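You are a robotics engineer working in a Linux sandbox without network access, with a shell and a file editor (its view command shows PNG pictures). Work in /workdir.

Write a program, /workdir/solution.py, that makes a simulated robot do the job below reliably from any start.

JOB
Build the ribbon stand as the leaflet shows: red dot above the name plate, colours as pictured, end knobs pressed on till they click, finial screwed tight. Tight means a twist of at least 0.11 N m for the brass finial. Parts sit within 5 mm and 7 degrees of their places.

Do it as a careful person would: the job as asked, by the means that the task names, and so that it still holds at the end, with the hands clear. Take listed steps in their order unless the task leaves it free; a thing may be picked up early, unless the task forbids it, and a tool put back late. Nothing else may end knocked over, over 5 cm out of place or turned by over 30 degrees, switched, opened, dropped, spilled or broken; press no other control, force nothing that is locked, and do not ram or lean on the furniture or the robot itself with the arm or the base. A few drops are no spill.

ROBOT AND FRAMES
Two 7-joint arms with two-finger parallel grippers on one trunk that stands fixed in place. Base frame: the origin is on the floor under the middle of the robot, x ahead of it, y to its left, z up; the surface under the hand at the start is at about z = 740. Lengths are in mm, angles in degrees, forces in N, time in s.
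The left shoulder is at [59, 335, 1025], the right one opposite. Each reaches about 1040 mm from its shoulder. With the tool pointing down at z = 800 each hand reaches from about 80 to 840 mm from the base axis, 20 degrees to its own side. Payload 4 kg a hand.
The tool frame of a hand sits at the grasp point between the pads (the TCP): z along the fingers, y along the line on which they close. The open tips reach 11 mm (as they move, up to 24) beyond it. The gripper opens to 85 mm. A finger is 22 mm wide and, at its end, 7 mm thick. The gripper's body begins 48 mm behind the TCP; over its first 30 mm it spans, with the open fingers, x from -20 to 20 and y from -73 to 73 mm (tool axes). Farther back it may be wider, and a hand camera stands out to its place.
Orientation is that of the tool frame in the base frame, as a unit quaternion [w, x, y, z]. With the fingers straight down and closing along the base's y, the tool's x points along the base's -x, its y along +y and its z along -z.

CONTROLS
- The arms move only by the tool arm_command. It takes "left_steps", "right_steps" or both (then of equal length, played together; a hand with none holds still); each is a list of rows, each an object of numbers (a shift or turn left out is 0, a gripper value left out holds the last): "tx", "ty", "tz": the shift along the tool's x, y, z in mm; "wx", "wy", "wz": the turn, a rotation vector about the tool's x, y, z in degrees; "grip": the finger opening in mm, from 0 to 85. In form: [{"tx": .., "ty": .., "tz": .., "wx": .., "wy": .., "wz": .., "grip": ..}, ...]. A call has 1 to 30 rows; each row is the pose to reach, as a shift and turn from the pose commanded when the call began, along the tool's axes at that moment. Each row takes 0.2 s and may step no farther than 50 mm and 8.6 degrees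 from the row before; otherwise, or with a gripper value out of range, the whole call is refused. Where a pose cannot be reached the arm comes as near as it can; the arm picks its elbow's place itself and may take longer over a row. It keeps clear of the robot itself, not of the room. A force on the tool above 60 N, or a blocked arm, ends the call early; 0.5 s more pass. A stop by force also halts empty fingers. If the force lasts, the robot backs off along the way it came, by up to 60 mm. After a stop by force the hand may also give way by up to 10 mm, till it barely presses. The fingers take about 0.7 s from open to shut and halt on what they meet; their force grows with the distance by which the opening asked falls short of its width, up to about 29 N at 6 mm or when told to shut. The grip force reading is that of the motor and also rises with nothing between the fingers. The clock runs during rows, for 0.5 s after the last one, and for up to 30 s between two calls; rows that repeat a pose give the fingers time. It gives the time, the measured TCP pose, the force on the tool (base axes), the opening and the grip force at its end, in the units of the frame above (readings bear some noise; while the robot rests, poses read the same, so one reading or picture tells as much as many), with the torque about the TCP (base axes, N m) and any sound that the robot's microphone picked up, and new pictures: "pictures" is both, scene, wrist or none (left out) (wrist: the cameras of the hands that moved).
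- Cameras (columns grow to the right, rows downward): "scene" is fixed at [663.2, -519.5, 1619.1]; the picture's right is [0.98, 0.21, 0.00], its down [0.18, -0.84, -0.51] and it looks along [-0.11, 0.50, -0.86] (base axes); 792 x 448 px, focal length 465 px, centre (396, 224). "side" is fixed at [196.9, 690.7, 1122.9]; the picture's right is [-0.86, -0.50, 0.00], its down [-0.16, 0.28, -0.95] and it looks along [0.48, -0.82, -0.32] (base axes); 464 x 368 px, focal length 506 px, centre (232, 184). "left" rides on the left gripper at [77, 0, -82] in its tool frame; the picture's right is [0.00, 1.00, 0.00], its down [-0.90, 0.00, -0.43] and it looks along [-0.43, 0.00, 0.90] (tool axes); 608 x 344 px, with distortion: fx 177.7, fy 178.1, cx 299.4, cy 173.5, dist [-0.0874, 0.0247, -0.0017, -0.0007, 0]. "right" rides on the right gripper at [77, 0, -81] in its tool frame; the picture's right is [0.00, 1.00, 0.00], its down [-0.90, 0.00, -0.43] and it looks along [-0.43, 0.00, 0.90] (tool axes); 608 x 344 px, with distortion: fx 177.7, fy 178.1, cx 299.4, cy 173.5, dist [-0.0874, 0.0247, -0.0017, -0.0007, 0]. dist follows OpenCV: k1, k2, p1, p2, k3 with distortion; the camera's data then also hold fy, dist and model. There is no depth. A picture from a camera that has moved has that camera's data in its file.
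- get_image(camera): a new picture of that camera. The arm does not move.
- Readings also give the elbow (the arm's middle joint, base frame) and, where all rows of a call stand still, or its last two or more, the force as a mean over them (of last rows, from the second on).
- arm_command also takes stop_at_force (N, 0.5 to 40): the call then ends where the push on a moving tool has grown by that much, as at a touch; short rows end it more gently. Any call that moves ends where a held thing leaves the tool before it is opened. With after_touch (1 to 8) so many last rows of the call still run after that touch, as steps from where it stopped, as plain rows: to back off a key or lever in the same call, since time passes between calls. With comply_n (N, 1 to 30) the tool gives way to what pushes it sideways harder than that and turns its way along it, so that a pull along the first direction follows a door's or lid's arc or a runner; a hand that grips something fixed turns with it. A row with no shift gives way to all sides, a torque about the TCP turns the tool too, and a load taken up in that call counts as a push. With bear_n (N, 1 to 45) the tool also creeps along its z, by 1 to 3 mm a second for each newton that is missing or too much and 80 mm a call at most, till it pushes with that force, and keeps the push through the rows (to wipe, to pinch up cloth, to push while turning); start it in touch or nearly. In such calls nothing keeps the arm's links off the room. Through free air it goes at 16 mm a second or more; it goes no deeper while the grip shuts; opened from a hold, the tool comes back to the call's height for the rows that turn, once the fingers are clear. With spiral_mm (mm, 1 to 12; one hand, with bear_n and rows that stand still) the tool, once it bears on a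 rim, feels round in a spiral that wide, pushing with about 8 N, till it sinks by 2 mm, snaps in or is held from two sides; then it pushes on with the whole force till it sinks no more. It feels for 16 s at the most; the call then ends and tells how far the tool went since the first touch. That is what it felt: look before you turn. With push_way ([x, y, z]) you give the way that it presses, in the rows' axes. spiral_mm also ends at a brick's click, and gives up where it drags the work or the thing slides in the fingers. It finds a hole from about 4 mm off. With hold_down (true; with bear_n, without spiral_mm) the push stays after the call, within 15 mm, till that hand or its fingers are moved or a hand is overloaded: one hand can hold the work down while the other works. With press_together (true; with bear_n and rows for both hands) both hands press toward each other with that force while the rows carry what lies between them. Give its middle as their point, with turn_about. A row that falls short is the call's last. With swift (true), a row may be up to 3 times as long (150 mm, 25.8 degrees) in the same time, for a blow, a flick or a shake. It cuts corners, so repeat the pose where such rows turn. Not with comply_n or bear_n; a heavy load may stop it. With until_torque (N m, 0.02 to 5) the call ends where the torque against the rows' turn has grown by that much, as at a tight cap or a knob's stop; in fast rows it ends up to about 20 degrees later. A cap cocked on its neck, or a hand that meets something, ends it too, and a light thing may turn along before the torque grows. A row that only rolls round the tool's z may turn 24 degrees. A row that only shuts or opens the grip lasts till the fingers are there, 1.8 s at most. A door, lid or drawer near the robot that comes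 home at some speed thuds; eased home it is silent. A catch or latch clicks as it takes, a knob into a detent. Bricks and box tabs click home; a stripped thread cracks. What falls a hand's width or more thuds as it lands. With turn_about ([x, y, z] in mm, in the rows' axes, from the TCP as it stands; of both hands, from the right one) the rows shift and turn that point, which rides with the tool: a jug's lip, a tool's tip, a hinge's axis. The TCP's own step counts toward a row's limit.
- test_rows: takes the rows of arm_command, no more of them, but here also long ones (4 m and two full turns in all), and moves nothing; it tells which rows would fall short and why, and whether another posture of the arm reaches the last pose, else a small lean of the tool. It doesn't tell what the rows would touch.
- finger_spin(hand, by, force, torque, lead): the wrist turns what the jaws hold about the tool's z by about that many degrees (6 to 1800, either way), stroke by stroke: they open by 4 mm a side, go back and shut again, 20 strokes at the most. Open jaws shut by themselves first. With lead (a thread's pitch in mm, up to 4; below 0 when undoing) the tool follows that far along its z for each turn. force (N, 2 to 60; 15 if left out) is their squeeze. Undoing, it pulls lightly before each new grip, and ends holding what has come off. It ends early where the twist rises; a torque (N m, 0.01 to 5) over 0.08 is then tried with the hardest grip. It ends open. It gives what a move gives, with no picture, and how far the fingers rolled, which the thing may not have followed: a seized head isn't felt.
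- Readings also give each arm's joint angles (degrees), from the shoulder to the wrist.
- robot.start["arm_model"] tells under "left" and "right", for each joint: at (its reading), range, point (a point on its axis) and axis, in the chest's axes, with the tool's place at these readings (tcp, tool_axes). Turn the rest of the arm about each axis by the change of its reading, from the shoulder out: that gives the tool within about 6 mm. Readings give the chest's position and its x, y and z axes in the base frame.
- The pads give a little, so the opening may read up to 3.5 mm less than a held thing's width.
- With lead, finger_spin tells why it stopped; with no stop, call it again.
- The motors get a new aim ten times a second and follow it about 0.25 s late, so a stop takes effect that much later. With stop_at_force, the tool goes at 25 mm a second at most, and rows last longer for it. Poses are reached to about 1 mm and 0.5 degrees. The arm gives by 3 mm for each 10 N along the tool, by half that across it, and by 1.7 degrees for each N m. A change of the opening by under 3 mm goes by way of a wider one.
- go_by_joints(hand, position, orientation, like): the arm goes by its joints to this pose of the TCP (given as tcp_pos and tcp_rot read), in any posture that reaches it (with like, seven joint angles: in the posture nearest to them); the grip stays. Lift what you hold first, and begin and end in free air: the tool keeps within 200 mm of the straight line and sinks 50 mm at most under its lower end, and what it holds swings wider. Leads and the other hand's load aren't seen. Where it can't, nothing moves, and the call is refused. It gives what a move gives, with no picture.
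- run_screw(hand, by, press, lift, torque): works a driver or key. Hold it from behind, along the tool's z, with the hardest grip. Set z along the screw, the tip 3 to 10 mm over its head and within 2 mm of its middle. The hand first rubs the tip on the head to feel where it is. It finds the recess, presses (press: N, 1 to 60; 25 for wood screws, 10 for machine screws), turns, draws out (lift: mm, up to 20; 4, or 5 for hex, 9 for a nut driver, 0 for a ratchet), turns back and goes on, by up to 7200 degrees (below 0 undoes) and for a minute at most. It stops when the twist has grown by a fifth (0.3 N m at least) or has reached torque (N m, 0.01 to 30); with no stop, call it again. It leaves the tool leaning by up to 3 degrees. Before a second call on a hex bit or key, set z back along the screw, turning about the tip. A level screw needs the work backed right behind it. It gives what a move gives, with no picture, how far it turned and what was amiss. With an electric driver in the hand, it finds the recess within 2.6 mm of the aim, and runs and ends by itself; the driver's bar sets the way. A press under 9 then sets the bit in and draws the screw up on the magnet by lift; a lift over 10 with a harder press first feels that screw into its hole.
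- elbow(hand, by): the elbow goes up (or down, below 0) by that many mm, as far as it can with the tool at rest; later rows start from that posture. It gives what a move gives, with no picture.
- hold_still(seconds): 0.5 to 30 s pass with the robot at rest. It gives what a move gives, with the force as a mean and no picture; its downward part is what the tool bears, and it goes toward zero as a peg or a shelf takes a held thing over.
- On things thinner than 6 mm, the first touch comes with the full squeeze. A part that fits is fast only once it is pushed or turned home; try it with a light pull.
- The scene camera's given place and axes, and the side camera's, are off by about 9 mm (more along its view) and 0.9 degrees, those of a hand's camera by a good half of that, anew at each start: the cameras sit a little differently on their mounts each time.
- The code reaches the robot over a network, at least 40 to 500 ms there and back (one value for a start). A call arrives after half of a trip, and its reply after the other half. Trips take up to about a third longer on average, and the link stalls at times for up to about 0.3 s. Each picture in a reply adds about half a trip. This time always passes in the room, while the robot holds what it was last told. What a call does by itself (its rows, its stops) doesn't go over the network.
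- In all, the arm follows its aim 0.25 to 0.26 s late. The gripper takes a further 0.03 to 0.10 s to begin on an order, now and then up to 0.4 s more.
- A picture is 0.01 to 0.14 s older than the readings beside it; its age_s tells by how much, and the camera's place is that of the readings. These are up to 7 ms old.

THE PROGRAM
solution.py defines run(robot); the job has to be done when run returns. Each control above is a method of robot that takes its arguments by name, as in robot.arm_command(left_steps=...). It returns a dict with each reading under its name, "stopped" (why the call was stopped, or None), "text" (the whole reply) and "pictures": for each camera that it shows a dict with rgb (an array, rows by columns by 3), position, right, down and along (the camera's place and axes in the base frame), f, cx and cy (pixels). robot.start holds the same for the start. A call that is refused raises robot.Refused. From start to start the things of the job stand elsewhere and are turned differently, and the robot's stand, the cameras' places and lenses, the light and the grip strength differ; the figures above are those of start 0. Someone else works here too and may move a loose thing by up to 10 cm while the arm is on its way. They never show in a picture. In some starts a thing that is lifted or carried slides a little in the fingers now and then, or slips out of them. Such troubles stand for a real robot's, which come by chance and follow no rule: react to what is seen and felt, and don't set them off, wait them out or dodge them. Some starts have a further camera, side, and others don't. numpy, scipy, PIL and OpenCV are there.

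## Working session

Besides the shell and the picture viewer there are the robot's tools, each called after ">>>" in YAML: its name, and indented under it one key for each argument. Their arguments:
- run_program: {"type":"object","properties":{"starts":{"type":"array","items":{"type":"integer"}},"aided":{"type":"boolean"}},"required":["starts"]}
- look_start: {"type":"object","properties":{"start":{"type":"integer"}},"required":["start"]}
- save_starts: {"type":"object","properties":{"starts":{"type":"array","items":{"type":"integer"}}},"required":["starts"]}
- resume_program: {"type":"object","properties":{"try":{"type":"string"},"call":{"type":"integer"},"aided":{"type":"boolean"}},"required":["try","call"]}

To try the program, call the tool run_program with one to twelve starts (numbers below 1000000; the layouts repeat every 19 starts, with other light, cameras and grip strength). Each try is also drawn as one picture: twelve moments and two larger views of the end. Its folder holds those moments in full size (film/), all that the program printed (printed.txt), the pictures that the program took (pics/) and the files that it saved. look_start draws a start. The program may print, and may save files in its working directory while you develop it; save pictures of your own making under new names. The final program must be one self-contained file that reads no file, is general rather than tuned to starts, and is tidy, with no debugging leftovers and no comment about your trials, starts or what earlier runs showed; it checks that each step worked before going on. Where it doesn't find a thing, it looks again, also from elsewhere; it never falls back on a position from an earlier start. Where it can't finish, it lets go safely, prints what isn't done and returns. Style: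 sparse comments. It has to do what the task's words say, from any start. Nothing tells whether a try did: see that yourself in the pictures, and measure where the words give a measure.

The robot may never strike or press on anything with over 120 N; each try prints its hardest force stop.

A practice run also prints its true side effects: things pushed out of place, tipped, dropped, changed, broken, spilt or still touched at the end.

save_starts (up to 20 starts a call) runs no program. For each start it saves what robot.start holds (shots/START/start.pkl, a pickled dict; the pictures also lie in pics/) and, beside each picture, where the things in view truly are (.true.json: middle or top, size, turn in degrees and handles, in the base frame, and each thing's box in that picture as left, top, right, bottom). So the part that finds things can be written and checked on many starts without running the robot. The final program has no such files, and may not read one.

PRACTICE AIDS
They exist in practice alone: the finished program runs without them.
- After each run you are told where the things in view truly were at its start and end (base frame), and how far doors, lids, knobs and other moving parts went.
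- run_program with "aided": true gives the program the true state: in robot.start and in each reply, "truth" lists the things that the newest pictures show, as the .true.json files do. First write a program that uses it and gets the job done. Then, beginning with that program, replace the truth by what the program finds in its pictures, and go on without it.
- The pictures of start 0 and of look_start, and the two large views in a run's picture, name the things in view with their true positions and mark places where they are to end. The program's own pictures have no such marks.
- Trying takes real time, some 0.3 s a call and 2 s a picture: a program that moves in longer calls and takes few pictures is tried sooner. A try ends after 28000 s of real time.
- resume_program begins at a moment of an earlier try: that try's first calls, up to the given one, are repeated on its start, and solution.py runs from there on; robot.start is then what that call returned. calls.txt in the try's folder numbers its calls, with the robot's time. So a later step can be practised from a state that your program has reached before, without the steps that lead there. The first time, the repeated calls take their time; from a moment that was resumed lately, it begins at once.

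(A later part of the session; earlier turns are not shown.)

```bash
cd /workdir; d=$(ls -d runs/* | tail -1); grep -v "allow a turn" $d/out.txt | cut -c1-230 | tr -d ',' | sed 's/\. / /g; s/\.\]/]/g'; tail -1 $d/calls.txt
```

```text
grip 388.6 [551.1 244.1 807.6] F [-0.5 0.7 0.5] T [0.0 0.03 0.03] w 14.9 44.0  
spool arm [560.1 108.8 905.2] F [-0.2 1.1 0.1] w 14.9 part [560  90 898] 90 post [560  29 860] 0 foot [560  29 761] 0 
spool arm [560.3 106.2 905.1] F [-1.0 1.3 -0.3] w 14.9 part [560  88 898] 90 post [560  29 860] 0 foot [560  29 761] 0 
spool arm [559.6 104.2 905.1] F [0.7 1.3 0.9] w 14.9 part [560  86 898] 90 post [560  28 860] 1 foot [560  29 761] 0 
spool arm [560.0 102.1 905.8] F [-1.2 2.4 2.5] w 14.9 part [560  83 898] 90 post [560  26 861] 2 foot [560  29 761] 0 
spool arm [560.2 101.2 905.9] F [-0.4 5.7 4.4] w 14.9 part [560  83 899] 90 post [560  26 861] 2 foot [560  29 761] 0 
spool arm [560.0 94.3 905.9] F [-0.5 1.7 2.2] w 14.9 part [560  76 899] 90 post [560  26 861] 2 foot [560  29 761] 0 
spool arm [560.3 92.4 905.8] F [-0.8 1.4 4.7] w 14.9 part [560  74 898] 90 post [560  26 861] 2 foot [560  29 761] 0 
spool arm [560.4 89.0 906.0] F [0.4 0.5 2.7] w 14.9 part [560  70 899] 90 post [560  26 861] 2 foot [560  29 761] 0 
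spool arm [560.1 86.4 905.8] F [-0.4 1.7 3.5] w 14.9 part [560  68 899] 90 post [560  26 861] 2 foot [560  29 761] 0 
spool arm [560.2 83.2 905.8] F [0.2 1.1 2.5] w 14.9 part [560  65 899] 90 post [560  26 861] 2 foot [560  29 761] 0 
spool arm [560.1 80.2 906.0] F [-0.4 1.4 3.5] w 14.9 part [560  62 899] 90 post [560  26 861] 2 foot [560  29 761] 0 
spool arm [559.9 77.7 905.9] F [0.2 1.7 2.7] w 14.9 part [560  59 899] 90 post [560  26 861] 2 foot [560  29 761] 0 
open [560.2 76.9 904.5] F [-0.2 -0.3 -0.3] w 40.5 part [560  63 897] 92 post [560  30 860] 0 foot [560  29 761] 0 
off [559.8 136.6 904.0] F [0.4 0.2 0.4] w 40.5 part [560  63 897] 92 post [560  30 860] 0 foot [560  29 761] 0 
grip 457.8 [402.8 -82.2 764.9] F [-0.3 0.6 -0.2] T [0.0 0.03 0.03] w 55.1 43.3  
red [560.5 130.9 902.4] F [0.0 -0.3 0.0] w 55.1 part [560 121 899] 90 post [560  30 860] 0 foot [560  29 761] 0 
red [560.5 127.7 902.1] F [-0.3 0.3 -0.3] w 55.1 part [560 118 899] 90 post [560  30 860] 0 foot [560  29 761] 0 
red [560.1 124.9 901.5] F [-0.5 0.7 0.8] w 55.1 part [560 115 898] 90 post [560  30 860] 0 foot [560  29 761] 0 
red [560.2 121.6 901.8] F [0.7 -0.6 -0.1] w 55.1 part [560 112 898] 90 post [560  30 860] 0 foot [560  29 761] 0 
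red [560.4 118.5 901.8] F [0.4 0.3 0.1] w 55.1 part [560 109 898] 90 post [560  30 860] 0 foot [560  29 761] 0 
red [560.2 116.1 901.6] F [-0.4 -0.7 0.1] w 55.1 part [560 106 898] 90 post [560  30 860] 0 foot [560  29 761] 0 
red [559.5 112.3 901.7] F [0.6 -0.4 0.1] w 55.1 part [560 102 898] 90 post [560  30 860] 0 foot [560  29 761] 0 
red [560.3 109.4 901.5] F [0.8 -0.3 0.5] w 55.1 part [560  99 898] 90 post [560  30 860] 0 foot [560  29 761] 0 
red [560.0 106.8 902.8] F [0.7 0.1 -0.8] w 55.1 part [560  97 899] 90 post [560  30 860] 0 foot [560  29 761] 0 
red [559.6 104.2 901.7] F [-0.2 0.0 -0.3] w 55.1 part [560  94 898] 90 post [560  30 860] 0 foot [560  29 761] 0 
red [559.7 100.6 902.4] F [0.0 -0.5 -0.1] w 55.1 part [560  91 899] 90 post [560  30 860] 0 foot [560  29 761] 0 
red [559.9 97.6 902.3] F [0.4 0.6 -1.1] w 55.1 part [560  88 899] 90 post [560  30 860] 0 foot [560  29 761] 0 
red [559.5 95.3 902.1] F [0.2 1.2 0.7] w 55.1 part [560  85 898] 90 post [560  30 860] 0 foot [560  29 761] 0 
red [559.9 92.2 901.8] F [0.1 -0.5 -0.3] w 55.1 part [560  82 898] 90 post [560  30 860] 0 foot [560  29 761] 0 
red [559.7 88.9 901.9] F [-0.6 -0.5 -0.7] w 55.1 part [560  79 898] 90 post [560  30 860] 0 foot [560  29 761] 0 
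red [560.0 86.2 901.7] F [-0.7 0.3 0.4] w 55.1 part [560  76 898] 90 post [560  30 860] 0 foot [560  29 761] 0 
red [559.9 82.9 901.7] F [0.7 -0.3 0.5] w 55.1 part [560  73 898] 90 post [560  30 860] 0 foot [560  29 761] 0 
red [560.3 79.7 901.9] F [-0.2 -0.2 0.2] w 55.1 part [560  70 898] 90 post [560  30 860] 0 foot [560  29 761] 0 
red [559.7 76.6 902.3] F [-0.7 -0.4 -0.1] w 55.1 part [560  67 898] 90 post [560  30 860] 0 foot [560  29 761] 0 
open [559.7 76.6 902.3] F [-0.1 0.2 0.2] w 84.9 part [560  67 896] 92 post [560  30 860] 0 foot [560  29 761] 0 
off [561.5 146.5 901.9] F [0.9 -1.0 0.4] w 84.9 part [560  67 896] 92 post [560  30 860] 0 foot [560  29 761] 0 
grip 540.9 [642.4 250.3 768.4] F [0.4 0.0 0.0] T [-0.03 0.04 -0.01] w 29.2 43.8  
knob [560.1 134.1 904.4] F [-0.1 0.3 0.1] w 29.2 part [560 116 898] 90 post [560  30 860] 0 foot [560  29 761] 0 
knob [559.6 131.5 904.3] F [0.1 -1.0 -0.3] w 29.2 part [560 113 898] 90 post [560  30 860] 0 foot [560  29 761] 0 
knob [559.9 128.7 904.5] F [0.3 0.2 0.5] w 29.2 part [560 111 898] 90 post [560  30 860] 0 foot [560  29 761] 0 
knob [560.1 125.6 904.6] F [0.1 0.6 -0.3] w 29.2 part [560 107 898] 90 post [560  28 860] 1 foot [560  29 761] 0 
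knob [559.8 122.0 904.7] F [0.3 0.0 -0.7] w 29.2 part [560 104 898] 90 post [560  30 860] 0 foot [560  29 761] 0 
knob [560.1 119.7 904.5] F [0.6 1.1 0.1] w 29.2 part [560 101 898] 90 post [560  28 860] 1 foot [560  29 761] 0 
knob [560.2 116.9 904.7] F [0.4 1.8 -1.2] w 29.2 part [560  99 898] 90 post [560  26 861] 2 foot [560  29 761] 0 
knob [560.0 115.3 905.0] F [-0.1 2.4 0.4] w 29.2 part [560  97 899] 90 post [560  26 861] 2 foot [560  29 761] 0 ['heard: snap']
232 578.1 s get_image
```

```bash
cd /workdir && ls -la . src exp runs && cat src/a_core.py src/b_shapes.py
```

```text
.:
total 116
drwxr-xr-x  9 agent agent  4096 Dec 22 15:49 .
drwxr-xr-x 22 root  root   4096 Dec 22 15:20 ..
-rw-r--r--  1 agent agent 16324 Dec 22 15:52 _all.py
-rw-r--r--  1 agent agent 30135 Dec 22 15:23 all.txt
-rw-r--r--  1 agent agent  2221 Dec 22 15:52 dev.py
drwxr-xr-x  2 agent agent  4096 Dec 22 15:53 exp
-rw-r--r--  1 agent agent   655 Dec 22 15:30 geo.py
-rw-r--r--  1 agent agent   815 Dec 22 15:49 m9.pkl
-rw-r--r--  1 agent agent   814 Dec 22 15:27 mont.py
drwxr-xr-x  2 agent agent  4096 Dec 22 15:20 pics
drwxr-xr-x 14 agent agent  4096 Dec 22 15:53 runs
drwxr-xr-x 22 agent agent  4096 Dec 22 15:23 shots
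-rw-r--r--  1 agent agent  7854 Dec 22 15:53 solution.py
drwxr-xr-x  2 agent agent  4096 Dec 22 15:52 src
drwxr-xr-x  3 agent agent  4096 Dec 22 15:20 start0
-rw-r--r--  1 agent agent   746 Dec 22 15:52 t.py
drwxr-xr-x  2 agent agent  4096 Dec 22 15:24 v

exp:
total 44
drwxr-xr-x 2 agent agent 4096 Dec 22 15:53 .
drwxr-xr-x 9 agent agent 4096 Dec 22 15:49 ..
-rw-r--r-- 1 agent agent 5300 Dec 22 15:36 base0.py
-rw-r--r-- 1 agent agent 1899 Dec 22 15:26 e1.py
-rw-r--r-- 1 agent agent 2024 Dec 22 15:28 e2.py
-rw-r--r-- 1 agent agent 2834 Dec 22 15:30 e3.py
-rw-r--r-- 1 agent agent  960 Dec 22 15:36 e4.py
-rw-r--r-- 1 agent agent 1928 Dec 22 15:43 e5.py
-rw-r--r-- 1 agent agent  898 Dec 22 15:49 e6.py
-rw-r--r-- 1 agent agent 2554 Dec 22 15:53 e7.py

runs:
total 56
drwxr-xr-x 14 agent agent 4096 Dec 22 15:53 .
drwxr-xr-x  9 agent agent 4096 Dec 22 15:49 ..
drwxr-xr-x  4 agent agent 4096 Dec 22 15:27 002_start0
drwxr-xr-x  4 agent agent 4096 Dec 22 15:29 003_start13
drwxr-xr-x  4 agent agent 4096 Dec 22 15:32 004_start9
drwxr-xr-x  4 agent agent 4096 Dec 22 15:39 005_start9
drwxr-xr-x  4 agent agent 4096 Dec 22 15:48 006_start9
drwxr-xr-x  4 agent agent 4096 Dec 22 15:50 007_start12
drwxr-xr-x  4 agent agent 4096 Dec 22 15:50 007_start20
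drwxr-xr-x  4 agent agent 4096 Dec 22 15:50 007_start21
drwxr-xr-x  4 agent agent 4096 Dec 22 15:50 007_start22
drwxr-xr-x  4 agent agent 4096 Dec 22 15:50 007_start24
drwxr-xr-x  4 agent agent 4096 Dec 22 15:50 007_start27
drwxr-xr-x  4 agent agent 4096 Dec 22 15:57 008_start9

src:
total 28
drwxr-xr-x 2 agent agent 4096 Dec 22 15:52 .
drwxr-xr-x 9 agent agent 4096 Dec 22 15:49 ..
-rw-r--r-- 1 agent agent 5651 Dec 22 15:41 a_core.py
-rw-r--r-- 1 agent agent 4076 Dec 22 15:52 b_shapes.py
-rw-r--r-- 1 agent agent 6597 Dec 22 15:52 c_view.py
"""Builds the ribbon stand: foot, post, finial, spool arms, spools, end knobs."""
import itertools

import cv2
import numpy as np
from scipy import ndimage
from scipy.spatial.transform import Rotation

X, Y, Z = np.eye(3)
DOWN = np.diag([-1.0, 1.0, -1.0])
MIRROR = np.diag([1.0, -1.0, 1.0])


class Trouble(Exception):
    """A step did not work out."""


# ---------------------------------------------------------------- geometry

def vec(*values):
    return np.array(values, float)


def norm(v):
    return np.linalg.norm(v, axis=-1)


def unit(v):
    return v / np.maximum(norm(v), 1e-9)[..., None]


def sin(degrees):
    return np.sin(np.radians(degrees))


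def cos(degrees):
    return np.cos(np.radians(degrees))


def wrap(degrees, period=360):
    return (degrees + period / 2) % period - period / 2


def heading(v):
    return np.degrees(np.arctan2(v[1], v[0]))


def angle(a, b):
    return np.degrees(np.arccos(np.clip(unit(a) @ unit(b), -1, 1)))


def turn(rotvec):
    return cv2.Rodrigues(np.radians(np.asarray(rotvec, float)))[0]


def turn_of(R):
    return Rotation.from_matrix(R).as_rotvec(degrees=True)


def swing(a, b):
    """The shortest turn that takes direction a to direction b."""
    axis = np.cross(a, b)
    if norm(axis) < 1e-6:
        axis = np.cross(a, X if abs(a[0]) < 0.9 else Y)
    return turn(unit(axis) * angle(a, b))


def leaning(yaw, tilt=0):
    """Tool axes with the camera uppermost, on the side opposite to yaw."""
    return turn(yaw * Z) @ turn(tilt * Y) @ DOWN


class Pose:
    def __init__(self, p=(0, 0, 0), R=np.eye(3)):
        self.p, self.R = np.array(p, float), R

    def __matmul__(self, other):
        return Pose(self.p + self.R @ other.p, self.R @ other.R)

    def inverse(self):
        return Pose(-self.p @ self.R, self.R.T)

    def out(self, points):
        return np.asarray(points, float) @ self.R.T + self.p

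    def into(self, points):
        return (points - self.p) @ self.R

    def shifted(self, shift):
        return Pose(self.p + shift, self.R)

    def turned(self, R, about):
        return Pose(about + R @ (self.p - about), R @ self.R)

    def toward(self, other, share):
        twist = turn_of(self.R.T @ other.R)
        return Pose(self.p + share * (other.p - self.p), self.R @ turn(share * twist))

    @property
    def axis(self):
        return self.R[:, 2]


class Box:
    def __init__(self, xs, ys, zs):
        low, high = np.sort(np.array([xs, ys, zs], float)).T
        self.middle, self.half = (low + high) / 2, (high - low) / 2

    def distance(self, points):
        d = np.abs(points - self.middle) - self.half
        return norm(np.maximum(d, 0)) + np.minimum(d.max(-1), 0)

    def hides(self, eye, points, grow):
        ray = points - eye + 1e-9
        a = (self.middle - self.half - grow - eye) / ray
        b = (self.middle + self.half + grow - eye) / ray
        return np.maximum(np.minimum(a, b).max(-1), 0) < np.minimum(np.maximum(a, b).min(-1), 1)

    def lines(self):
        corners = [vec(*signs) for signs in itertools.product((-1, 1), repeat=3)]
        return [line(self.middle + a * self.half, self.middle + b * self.half)
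                for a, b in itertools.combinations(corners, 2) if a @ b == 1]

    def outline(self, eye):
        return []


class Cone:
    """A cone's frustum about the z axis."""

    def __init__(self, z0, z1, r0, r1=None):
        self.z0, self.z1, self.r0 = z0, z1, r0
        self.r1 = r0 if r1 is None else r1
        self.slope = (self.r1 - r0) / (z1 - z0)

    def radius(self, z):
        return self.r0 + self.slope * (z - self.z0)

    def distance(self, points):
        z = points[..., 2]
        side = norm(points[..., :2]) - self.radius(np.clip(z, self.z0, self.z1))
        end = np.maximum(self.z0 - z, z - self.z1)
        return np.hypot(np.maximum(side, 0), np.maximum(end, 0)) + np.minimum(np.maximum(side, end), 0)

    def hides(self, eye, points, grow):
        ray = points - eye + 1e-9
        a, b = (self.z0 - grow - eye[2]) / ray[..., 2], (self.z1 + grow - eye[2]) / ray[..., 2]
        first, last = np.maximum(np.minimum(a, b), 0), np.minimum(np.maximum(a, b), 1)
        r, dr = self.radius(eye[2]) + grow * np.hypot(1, self.slope), self.slope * ray[..., 2]
        square = norm(ray[..., :2]) ** 2 - dr ** 2 + 1e-9
        linear = ray[..., :2] @ eye[:2] - r * dr
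        t = np.stack([first, last, np.minimum(np.maximum(-linear / square, first), last)])
        return (first < last) & ((square * t * t + 2 * linear * t).min(0) + eye[:2] @ eye[:2] < r * r)

    def outline(self, eye):
        ratio = self.radius(eye[2]) / max(norm(eye[:2]), 1e-6)
        if abs(ratio) >= 1 or self.z1 - self.z0 < 2.5:
            return []
        sides = [heading(eye) + sign * np.degrees(np.arccos(ratio)) for sign in (-1, 1)]
        return [line((self.r0 * cos(a), self.r0 * sin(a), self.z0),
                     (self.r1 * cos(a), self.r1 * sin(a), self.z1)) for a in sides]


def line(a, b):
    """Edge samples as rows of point and tangent."""
    a, b = vec(*a), vec(*b)
    n = int(np.clip(norm(b - a) / 2, 2, 40))
    points = a + ((np.arange(n) + 0.5) / n)[:, None] * (b - a)
    return np.hstack([points, np.tile(unit(b - a), (n, 1))])


def ring(middle, radius, u=X, v=Y):
    a = np.linspace(0, 360, int(np.clip(radius * 3.5, 16, 64)), endpoint=False)[:, None]
    return np.hstack([vec(*middle) + radius * (cos(a) * u + sin(a) * v), cos(a) * v - sin(a) * u])


def frame(xs, ys, z):
    corners = [(xs[0], ys[0], z), (xs[1], ys[0], z), (xs[1], ys[1], z), (xs[0], ys[1], z)]
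    return [line(a, b) for a, b in zip(corners, corners[1:] + corners[:1])]


# ---------------------------------------------------------------- the parts

class Shape:
    """Solids for sight and clearance, and the edges that show in a picture."""

    def __init__(self, solids, edges, length, radius, round_=True):
        self.solids, self.edges = solids, np.vstack(edges)
        self.length, self.radius, self.round = length, radius, round_


def lathed(cones, rings):
    cones = [Cone(*cone) for cone in cones]
    return Shape(cones, [ring((0, 0, z), r) for z, r in rings], cones[-1].z1, max(c.r0 for c in cones))


# The stand's frame: x along the arms, the name plate and the red dot toward -y.
# As the leaflet shows it: colour, side and the hole's height on the post.
PEGS = (("red", -1, 68.0), ("gold", 1, 104.0), ("blue", -1, 146.0), ("pink", 1, 182.0))
PLATE, POST_TOP, DOT = 12.0, 205.0, 124.3
TENON, SHOULDER = 26.0, 70.0

_slab, _socket = Box((-75, 75), (-55, 55), (0, PLATE)), Box((-27.5, 27.5), (-21.5, 21.5), (PLATE, 42))
FOOT = Shape([_slab, _socket],
             _slab.lines() + _socket.lines() + frame((-36, 36), (-48, -29), PLATE + 0.5), 42, 93, False)
_beam = Box((-20, 20), (-14, 14), (0, POST_TOP))
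POST = Shape([_beam, Cone(POST_TOP, 216, 2.8)],
             _beam.lines() + [ring((20 * side, 0, z), 5.9, Y, Z) for _, side, z in PEGS]
             + [ring((0, -14, DOT), 9, X, Z)], 216, 25, False)
_block = Box((-57, 57), (-57, 57), (0, 30))
HOLDER = Shape([_block], _block.lines(), 30, 81, False)
ARM = lathed([(0, 2, 4.2, 6), (2, TENON, 6), (TENON, 69, 7.5), (69, SHOULDER, 7.5, 6.5), (SHOULDER, 82, 4)],
             [(1.5, 6), (TENON, 7.5), (69, 7.5), (81.5, 3.7)])
SPOOL = lathed([(0, 1.5, 28), (1.5, 28.5, 25), (28.5, 30, 28)], [(0, 28.1), (0, 7.9), (30, 28.1), (30, 7.9)])
KNOB = lathed([(0, 17, 14), (17, 21, 14, 8.5)], [(0, 14), (17, 14), (0, 4.1)])
FINIAL = lathed([(0, 11, 9), (11, 15, 9, 14.5), (15, 25, 14.5), (25, 32, 14.5, 9), (32, 36, 9, 1)],
                [(0, 9), (15, 14.5), (25, 14.5)])


class Thing:
    def __init__(self, shape, pose, colour=None):
        self.shape, self.pose, self.colour = shape, pose, colour

    @property
    def middle(self):
        return self.pose.out((0, 0, self.shape.length / 2))

    @property
    def bulk(self):
        return np.hypot(self.shape.length / 2, self.shape.radius)

    def at(self, pose):
        return Thing(self.shape, pose, self.colour)

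    def distance(self, points):
        local = self.pose.into(points)
        return np.min([solid.distance(local) for solid in self.shape.solids], 0)

    def hides(self, eye, points, grow):
        ray, way = unit(points - eye), self.middle - eye
        hidden = norm(np.cross(ray, way)) < self.bulk + max(grow, 0)
        if hidden.any():
            eye, local = self.pose.into(eye), self.pose.into(points[hidden])
            hidden[hidden] = np.any([solid.hides(eye, local, grow) for solid in self.shape.solids], 0)
        return hidden

    def edges(self, eye):
        """Points and tangents of the edges that face the eye."""
        local = self.pose.into(eye)
        rows = np.vstack([self.shape.edges] + [e for s in self.shape.solids for e in s.outline(local)])
        points, tangents = self.pose.out(rows[:, :3]), rows[:, 3:] @ self.pose.R.T
        shown = ~self.hides(eye, points, -0.25)
        return points[shown], tangents[shown]


def tip_reach(opening):
    """How far the finger tips reach beyond the TCP."""
    return np.sqrt(57.15 ** 2 - (opening / 2 - 4.9) ** 2) - 32.5


def gripper(pose, opening):
    tip, half = tip_reach(opening), opening / 2
    solids = [Box((-20, 20), (-66, 66), (-100, -48)), Box((-32, 32), (-40, 40), (-100, -58))]
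    for s in (-1, 1):
        solids += [Box((-11, 11), (s * half, s * (half + 7)), (tip - 38, tip)),
                   Box((-9, 9), (s * half, s * (half + 14)), (tip - 38, tip - 5)),
                   Box((-19, 19), (s * (half - 2), s * (half + 32)), (-60, tip - 37)),
                   Box((-19, 19), (s * max(half - 16, 0), s * half), (-60, tip - 47))]
    return Thing(Shape(solids, solids[0].lines(), 0, 125, False), pose)
```

```bash
cd /workdir && cat src/c_view.py dev.py mont.py
```

```text
# ---------------------------------------------------------------- seeing

def sample(image, pixels):
    flat = np.ascontiguousarray(pixels, np.float32).reshape(-1, 2)
    padded = np.zeros((len(flat) // 512 + 1, 512, 2), np.float32)
    padded.reshape(-1, 2)[:len(flat)] = flat
    values = cv2.remap(image, padded, None, cv2.INTER_LINEAR, borderMode=cv2.BORDER_REPLICATE)
    return values.reshape((-1,) + image.shape[2:])[:len(flat)].reshape(pixels.shape[:-1] + image.shape[2:])


class Mount:
    """How a camera truly sits, relative to where it is said to sit."""

    def __init__(self):
        self.pose, self.lever = Pose(), None


class View:
    def __init__(self, picture, mount, blinds=(), tool=None):
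        axes = np.array([picture["right"], picture["down"], picture["along"]], float).T
        self.said = Pose(picture["position"], Rotation.from_matrix(axes).as_matrix())
        if tool is not None:
            if mount.lever is None:
                mount.lever = self.said.into(tool.p)
            self.said.p = tool.p - self.said.R @ mount.lever
        self.mount, self.blinds = mount, list(blinds)
        self.focal = vec(picture["f"], picture.get("fy", picture["f"]))
        self.centre = vec(picture["cx"], picture["cy"]) - 0.5
        self.lens = picture.get("dist", np.zeros(5))
        self.rgb = cv2.GaussianBlur(np.asarray(picture["rgb"], np.float32), (0, 0), 0.6)
        self.size = vec(*self.rgb.shape[1::-1])

    @property
    def pose(self):
        return self.said @ self.mount.pose

    def project(self, points):
        local = self.pose.into(points)
        depth = np.maximum(local[..., 2], 0.2 * norm(local))
        x, y = local[..., 0] / depth, local[..., 1] / depth
        k1, k2, p1, p2, k3 = self.lens
        r = x * x + y * y
        gain = 1 + r * (k1 + r * (k2 + r * k3))
        bent = np.stack([x * gain + 2 * p1 * x * y + p2 * (r + 2 * x * x),
                         y * gain + 2 * p2 * x * y + p1 * (r + 2 * y * y)], -1)
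        return np.where(local[..., 2:] > 5, bent * self.focal + self.centre, -1e3)

    def shows(self, points, others=(), border=4):
        pixels = self.project(points)
        shown = np.all((pixels > border) & (pixels < self.size - 1 - border), -1)
        eye = self.pose.p
        for things, grow in ((self.blinds, 1.5), (others, 0.5)):
            for thing in things:
                shown[shown] = ~thing.hides(eye, points[shown], grow)
        return shown

    def edges(self, thing, others=()):
        """A thing's edge points in sight, with their pixels and their normals in the picture."""
        points, tangents = thing.edges(self.pose.p)
        shown = self.shows(points, [other for other in others if other is not thing])
        points, tangents = points[shown], tangents[shown]
        pixels = self.project(points)
        along = unit(self.project(points + 0.2 * tangents) - pixels)
        return points, pixels, along[:, ::-1] * (1, -1)

    def steps(self, pixels, normals, reach):
        """Offset along each normal to the likeliest step in colour, and that step's strength."""
        offsets = np.arange(-reach - 1, reach + 1.01, 0.5)
        strip = sample(self.rgb, pixels[:, None] + offsets[:, None] * normals[:, None])
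        rise = norm(strip[:, 2:] - strip[:, :-2])
        before, here, after = rise[:, :-2], rise[:, 1:-1], rise[:, 2:]
        strength = here / np.sqrt(strip[:, 2:-2].mean(-1) + 20) * ((here >= before) & (here > after))
        merit = np.sqrt(np.minimum(strength, 4)) * np.exp(-0.7 * (offsets[2:-2] / reach) ** 2)
        best = np.arange(len(pixels)), merit.argmax(1)
        bend = np.minimum(before[best] - 2 * here[best] + after[best], -1e-6)
        fraction = np.clip((before[best] - after[best]) / (2 * bend), -0.5, 0.5)
        return offsets[2:-2][best[1]] + 0.5 * fraction, strength[best]


def freedoms(shifts=(), turns=(), mm=30.0, degrees=30.0):
    """Columns of the motions that a fit may use, each as long as is likely."""
    columns = [np.r_[mm * np.asarray(v), 0, 0, 0] for v in shifts]
    columns += [np.r_[0, 0, 0, np.radians(degrees) * np.asarray(v)] for v in turns]
    return np.array(columns).reshape(-1, 6).T


def fit(bodies, views, others=(), reaches=(5, 3, 2, 1.5), mounts=()):
    """Moves bodies, each (things, freedoms), and camera mounts till the edges match the views."""
    slack = freedoms((X, Y, Z), (X, Y, Z), 6, 1.5)
    starts = np.cumsum([0] + [free.shape[1] for _, free in bodies] + [6] * len(mounts))
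    others = list(others) + [t for things, _ in bodies for t in things if t not in others]
    total = np.zeros(starts[-1])
    for reach in reaches:
        slopes, misses, trusts = [], [], []
        for view, (k, (things, free)) in itertools.product(views, enumerate(bodies)):
            points, pixels, normals = map(np.vstack, zip(*[view.edges(t, others) for t in things]))
            if len(points) < 4:
                continue
            miss, strength = view.steps(pixels, normals, reach)
            pull = np.stack([((view.project(points + 0.1 * v) - pixels) * normals).sum(1) / 0.1
                             for v in (X, Y, Z)], 1)
            slope = np.zeros((len(points), len(total)))
            slope[:, starts[k]:starts[k + 1]] = np.hstack([pull, np.cross(points - things[0].middle, pull)]) @ free
            if view.mount in mounts:
                at, camera = starts[len(bodies) + mounts.index(view.mount)], view.pose
                slope[:, at:at + 6] = -np.hstack([pull @ camera.R, np.cross(points - camera.p, pull) @ camera.R]) @ slack
            slopes.append(slope)
            misses.append(miss)
            trusts.append(np.clip((strength - 0.3) / 1.7, 0, 1))
        if not slopes:
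            return
        slope, miss, trust = np.vstack(slopes), np.concatenate(misses), np.concatenate(trusts)
        step = np.zeros(len(total))
        for spread in reach * vec(1, 0.6, 0.4, 0.3, 0.25, 0.25):
            weighed = slope.T * (trust / (1 + ((miss - slope @ step) / spread) ** 2))
            step = np.linalg.solve(weighed @ slope + np.eye(len(total)), weighed @ miss - total)
        total += step
        for k, (things, free) in enumerate(bodies):
            motion, about = free @ step[starts[k]:starts[k + 1]], things[0].middle
            for thing in things:
                thing.pose = thing.pose.turned(turn(np.degrees(motion[3:])), about).shifted(motion[:3])
        for mount, at in zip(mounts, starts[len(bodies):]):
            motion = slack @ step[at:at + 6]
            mount.pose = mount.pose @ Pose(motion[:3], turn(np.degrees(motion[3:])))


import glob,pickle,sys,time
SRC=''.join(open(f).read() for f in sorted(glob.glob('/workdir/src/*.py')))
open('/workdir/_all.py','w').write(SRC)
from _all import *
import _all
from mont import mont
np.set_printoptions(precision=2,suppress=True,linewidth=200)
SH={'foot':FOOT,'post':POST,'spool arm':ARM,'ribbon spool':SPOOL,'knob':KNOB,'finial':FINIAL,'holder':HOLDER}
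NAME={id(v):k for k,v in SH.items()}
def true_things(T):
    out=[]
    for t in T:
        for k,s in SH.items():
            if k in t['name'] and t['tilt']<3:
                th=Thing(s,Pose(vec(*t['centre'][:2],t['foot_top_z'][0]),turn(t['yaw']*Z)),t['name'].split()[1] if s is SPOOL else None); out.append(th)
    return out
def tcp(st,h):
    q=st[h+'_tcp_rot']; return Pose(st[h+'_tcp_pos'],Rotation.from_quat([q[1],q[2],q[3],q[0]]).as_matrix())
def mkview(e,mounts):
    v=View(e['pic'],mounts[e['cam']],[gripper(tcp(e['state'],h),e['state'][h+'_grip_width']) for h in('left','right')],tcp(e['state'],e['cam']) if e['cam'] in('left','right') else None); v.raw=e['pic']['rgb']; return v
def overlay(v,things,sc=2,box=None,others=None,col=(0,0,255)):
    im=cv2.resize(getattr(v,'raw',v.rgb).astype(np.uint8)[:,:,::-1],None,fx=sc,fy=sc,interpolation=cv2.INTER_CUBIC)
    for t in things:
        P,uv,n=v.edges(t,things if others is None else others)
        for p in uv: cv2.circle(im,tuple(np.int32(((p+.5)*sc-.5)*16)),12,col,-1,cv2.LINE_AA,4)
    if box is not None:
        b=np.int32(np.maximum(np.array(box),0)*sc); im=im[b[1]:b[3],b[0]:b[2]]
    return im
def around(v,p,r):
    c=v.project(np.asarray(p,float)); return (c[0]-r,c[1]-r,c[0]+r,c[1]+r)
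def ortho(v,pose,u,w,ur,wr,o,sc=4,grid=10):
    a,b=np.meshgrid(np.arange(ur[0],ur[1],1/sc),np.arange(wr[1],wr[0],-1/sc))
    im=sample(v.raw.astype(np.float32),v.project(pose.out(o+a[...,None]*u+b[...,None]*w))).astype(np.uint8)[:,:,::-1].copy()
    for x in np.arange(np.ceil(ur[0]/grid)*grid,ur[1],grid):
        for y in np.arange(np.ceil(wr[0]/grid)*grid,wr[1],grid):
            c=(int(round((x-ur[0])*sc)),int(round((wr[1]-y)*sc))); cv2.drawMarker(im,c,(255,0,0),0,5,1)
            if x==np.ceil(ur[0]/grid)*grid: cv2.putText(im,str(int(y)),(0,c[1]-2),0,.35,(0,0,255))
    return im
import sys,pickle,cv2,numpy as np
def mont(ims,cols,out,scale=1):
    ims=[cv2.resize(i,None,fx=scale,fy=scale,interpolation=cv2.INTER_CUBIC) if scale!=1 else i for i in ims]
    h=max(i.shape[0] for i in ims); w=max(i.shape[1] for i in ims)
    rows=(len(ims)+cols-1)//cols
    M=np.zeros((rows*h,cols*w,3),np.uint8)
    for k,i in enumerate(ims):
        M[k//cols*h:k//cols*h+i.shape[0],k%cols*w:k%cols*w+i.shape[1]]=i
    cv2.imwrite(out,M)
if __name__=='__main__':
    L=pickle.load(open(sys.argv[1]+'/log.pkl','rb'))
    sc=float(sys.argv[2]); cols=int(sys.argv[3])
    idx=[int(a) for a in sys.argv[4:]] or range(len(L))
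    ims=[]
    for i in idx:
        im=L[i]['pic']['rgb'][:,:,::-1].copy(); cv2.putText(im,f"{i} {L[i]['tag']}",(5,15),0,.5,(0,0,255),1); ims.append(im)
    mont(ims,cols,'v/a.png',sc)
```

```bash
cd /workdir && cat exp/base0.py exp/e6.py exp/e7.py
```

```text
import numpy as np, cv2, pickle, time
from scipy.spatial.transform import Rotation as Rot

def unit(v):
    v=np.asarray(v,float); return v/np.linalg.norm(v)
def rotv(v): return Rot.from_rotvec(np.radians(np.asarray(v,float))).as_matrix()
def logr(R): return np.degrees(Rot.from_matrix(R).as_rotvec())
def rz(a): return rotv([0,0,a])
def ry(a): return rotv([0,a,0])
def rx(a): return rotv([a,0,0])
DOWN=np.diag([-1.,1,-1])
V=lambda *a: np.array(a,float)

class X:
    def __init__(s,robot):
        s.r=robot; s.last=robot.start; s.log=[]; s.truth=robot.start.get('truth')
    def pose(s,h):
        q=s.last[h+'_tcp_rot']
        return np.array(s.last[h+'_tcp_pos'],float),Rot.from_quat([q[1],q[2],q[3],q[0]]).as_matrix()
    def take(s,rep,tag=''):
        if 'left_tcp_pos' in rep or 'right_tcp_pos' in rep: s.last={**s.last,**rep}
        if rep.get('truth'): s.truth=rep['truth']
        return rep
    def show(s,h,tag=''):
        l=s.last
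        print(tag,'t',l['clock'],h,l[h+'_tcp_pos'],'F',l[h+'_contact_force'],'T',l[h+'_torque'],'w',l[h+'_grip_width'],l[h+'_grasp_force'],'q',l[h+'_joint angles'],'stop',l.get('stopped'))
        ex=[x for x in l['text'].split('\n') if not x.startswith(('left_','right_','clock','chest'))]
        if ex: print('    ',ex)
    def rows(s,h,path,grip=None):
        p0,R0=s.pose(h); out=[]
        for p,R in path:
            t=R0.T@(p-p0); w=logr(R0.T@R)
            d=dict(zip(('tx','ty','tz','wx','wy','wz'),map(float,[*t,*w])))
            if grip is not None: d['grip']=grip
            out.append(d)
        return out
    def move(s,h,p,R=None,grip=None,step=40,astep=8,**kw):
        p0,R0=s.pose(h); p=np.asarray(p,float)
        R=R0 if R is None else R
        w=logr(R0.T@R)
        n=int(max(1,np.ceil(np.linalg.norm(p-p0)/step),np.ceil(np.linalg.norm(w)/astep)))
        path=[(p0+(p-p0)*i/n,R0@rotv(w*i/n)) for i in range(1,n+1)]
        for i in range(0,n,30):
            rep=s.take(s.r.arm_command(**{h+'_steps':s.rows(h,path[i:i+30],grip)},**kw))
            if rep['stopped']: break
        p1,R1=s.pose(h)
        if rep['stopped'] or np.linalg.norm(p1-p)>12: s.show(h,'  short by %s'%np.round(p1-p,1))
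        return rep
    def roll(s,h,a):
        n=int(np.ceil(abs(a)/20))
        return s.take(s.r.arm_command(**{h+'_steps':[{'wz':a*i/n} for i in range(1,n+1)]}))
    def cmd(s,h,rows,**kw):
        return s.take(s.r.arm_command(**{h+'_steps':rows},**kw))
    def grip(s,h,g):
        return s.cmd(h,[{'grip':g},{}])
    def joints(s,h,p,R,like=None):
        q=Rot.from_matrix(R).as_quat()
        kw={} if like is None else {'like':list(map(float,like))}
        return s.take(s.r.go_by_joints(hand=h,position=list(map(float,p)),orientation=[float(q[3]),*map(float,q[:3])],**kw))
    def pic(s,cam,tag):
        rep=s.r.get_image(camera=cam)
        if rep.get('truth'): s.truth=rep['truth']
        s.log.append(dict(tag=tag,cam=cam,pic=rep['pictures'][cam],truth=rep.get('truth'),state={k:v for k,v in s.last.items() if k not in('pictures','arm_model','truth')}))
        return rep
    def find(s,name):
        return [t for t in s.truth if name in t['name']]
    def save(s):
        pickle.dump(s.log,open('log.pkl','wb'))
    def aim(s,h,target,dist,yaw,tilt):
        R=rz(yaw)@ry(-tilt)@DOWN
        c=np.asarray(target,float)-dist*(R@unit([-0.25,0,0.97]))
        s.move(h,c-R@V(77,0,-82),R)

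MIR=np.diag([1.,-1,1])
def ik(h,p,R,sw,flip=False):
    if h=='right': p=MIR@p; R=MIR@R@MIR
    S=V(60,330,1025); W=p-309.4*R[:,2]; a,b=420.8,314.3
    d=np.linalg.norm(W-S); u=(W-S)/d
    c=(d*d-a*a-b*b)/(2*a*b)
    if abs(c)>1: return None
    q4=np.degrees(np.arccos(c))
    up=unit(V(0,0,1)-u[2]*u); out=np.cross(up,u)
    k=(a*a-b*b+d*d)/(2*d); r=np.sqrt(a*a-k*k); s=np.radians(sw)
    e=(k*u+r*(np.cos(s)*up+np.sin(s)*out))/a
    q1=-np.degrees(np.arctan2(e[1],e[0])); q2=np.degrees(np.arccos(e[2]))
    M=rz(-q1)@ry(q2); f=M.T@(W-S-a*e); q3=np.degrees(np.arctan2(f[1],f[0]))
    N=(M@rz(q3)@ry(q4)).T@R@rz(180)
    q5,q6,q7=Rot.from_matrix(N).as_euler('ZYZ',degrees=True)
    if flip: q5,q6,q7=(q5+360)%360-180,-q6,(q7+360)%360-180
    return V(q1,q2,q3,q4,q5,q6,q7)
def swivel(x,h):
    p,R=x.pose(h); E=V(*x.last[h+'_elbow'])
    if h=='right': p=MIR@p; R=MIR@R@MIR; E=MIR@E
    S=V(60,330,1025); W=p-309.4*R[:,2]; u=unit(W-S); up=unit(V(0,0,1)-u[2]*u); out=np.cross(up,u)
    return round(float(np.degrees(np.arctan2((E-S)@out,(E-S)@up))),1)
def ori(yaw,tilt): return rz(yaw)@ry(-tilt)@DOWN
def go(x,h,p,R,sw=15):
    p=np.asarray(p,float); return x.joints(h,p,R,ik(h,p,R,sw))
def tr(x,n,near=None):
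    L=x.find(n)
    t=L[0] if near is None else min(L,key=lambda t:np.linalg.norm(np.array(t['centre'])-near))
    return np.array(t['centre']),t
def brief(x,h,tag):
    l=x.last
    ex=[s for s in l['text'].split('\n') if not s.startswith(('left_','right_','clock','chest')) and 'allow a turn' not in s]
    print(tag,l['clock'],l[h+'_tcp_pos'],'F',l[h+'_contact_force'],'T',l[h+'_torque'],'w',l[h+'_grip_width'],l[h+'_grasp_force'],l.get('stopped') or '',ex or '')
def tt(x,n,near=None):
    c,t=tr(x,n,near); print('   TRUE',{k:v for k,v in t.items() if k!='size'})
def fine(x,h,p,R=None):
    x.move(h,p,R,step=15)
    for i in range(2):
        if np.linalg.norm(x.pose(h)[0]-p)>.5: x.move(h,p,R,step=.4)
def lean(yaw,tilt): return ori(yaw,-tilt)
def run(robot):
    x=X(robot)
    for c in robot.start['pictures']:
        x.log.append(dict(tag='start',cam=c,pic=robot.start['pictures'][c],truth=x.truth,state={k:v for k,v in x.last.items() if k not in('pictures','arm_model','truth')}))
    try:
        for h in('left','right'):
            p=x.pose(h)[0]; x.move(h,V(p[0],p[1],1110))
        go(x,'right',V(380,-380,1130),lean(-90,0),10)
        for h,s in(('left',1),('right',-1)):
            for px,py,pz,yaw,tilt in((480,420,1060,90,20),(500,180,1050,180,25),(500,20,1050,255,-10),(480,130,1050,10,10),(480,200,1050,90,50)):
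                try: go(x,h,V(px,s*py,pz),lean(s*yaw,tilt),10)
                except robot.Refused as e: print(e); continue
                x.pic(h,'survey')
            go(x,h,V(380,s*380,1130),lean(s*90,0),10)
        x.pic('scene','s')
    finally:
        x.save()
import builtins
OUT=open('out.txt','w')
def print(*a): builtins.print(*a,file=OUT,flush=True)
def lean(yaw,tilt): return ori(yaw,-tilt)
def tip(w): return np.sqrt(57.15**2-(w/2-4.9)**2)-32.5
def st(x,h,tag,name,near):
    l=x.last; c,t=tr(x,name,near); p,tp=tr(x,'post'); f,tf=tr(x,'foot')
    ex=[s for s in l['text'].split('\n') if not s.startswith(('left_','right_','clock','chest')) and 'allow a turn' not in s]
    print(tag,l[h+'_tcp_pos'],'F',l[h+'_contact_force'],'w',l[h+'_grip_width'],'part',c,t['tilt'],'post',p,tp['tilt'],'foot',f,tf['tilt'],ex or '')
def pick(x,h,name,near,yaw,w,low,op):
    R=lean(yaw,30)
    go(x,h,V(near[0],near[1],1070),R); x.pic('scene','s'); x.pic(h,name); c,t=tr(x,name,near); base=V(c[0],c[1],t['foot_top_z'][0])
    P=base+V(0,0,low+2.5)-R@V(-6,0,tip(w))
    x.grip(h,op); fine(x,h,P+V(0,0,70),R); x.pic(h,'pre'); fine(x,h,P,R); x.pic(h,'at'); x.grip(h,0); brief(x,h,'grip')
    p1,R1=x.pose(h); inh=R1.T@(base-p1); inh[1]=0
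    x.move(h,P+V(0,0,40),step=5); x.move(h,V(P[0],P[1],1080)); x.pic(h,'held')
    return inh
def put(x,h,name,inh,y0,z,n,lim=6):
    R=lean(270,-60)
    go(x,h,V(560,200,1080),R,10)
    P=V(560,y0,z)-R@inh
    x.move(h,V(560,P[1]+30,1080),R); fine(x,h,P+V(0,30,40),R); x.pic(h,'aim'); fine(x,h,P+V(0,3,0),R); x.pic(h,'aim'); x.pic('right','side')
    for i in range(n):
        t=R.T@V(0,-1,0)
        x.cmd(h,[dict(tx=t[0]*k,ty=t[1]*k,tz=t[2]*k) for k in(1,2,3,3,3,3)]); st(x,h,name,name,x.pose(h)[0])
        if x.last[h+'_contact_force'][1]>lim: break
    x.pic('right','side')
def run(robot):
    x=X(robot)
    try:
        x.take(robot.hold_still(seconds=.5))
        x.move('left',V(560,200,1080),lean(90,80))
        x.move('right',V(500,-250,1080))
        go(x,'right',V(620,-200,1060),lean(-90,60)); x.move('right',V(640,-150,930))
        h='left'
        inh=pick(x,h,'spool arm',V(558,244,789),180,15,33,40)
        put(x,h,'spool arm',inh,49.3,898,12)
        x.grip(h,40); st(x,h,'open','spool arm',x.pose(h)[0]); x.move(h,x.pose(h)[0]+V(0,60,0),step=10); x.pic('right','side'); st(x,h,'off','spool arm',V(560,60,900))
        x.move(h,V(560,200,1080))
        inh=pick(x,h,'red',V(406,-84,755),150,56,2,85)
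        put(x,h,'red',inh,49.3+56,898,19)
        x.grip(h,85); st(x,h,'open','red',x.pose(h)[0]); x.move(h,x.pose(h)[0]+V(0,70,0),step=10); x.pic('right','side'); st(x,h,'off','red',V(560,60,900))
        x.move(h,V(560,200,1080))
        inh=pick(x,h,'knob',V(649,251,750),180,28,2,50)
        put(x,h,'knob',inh,49.3+56,898,8,12)
    finally:
        x.save()
```

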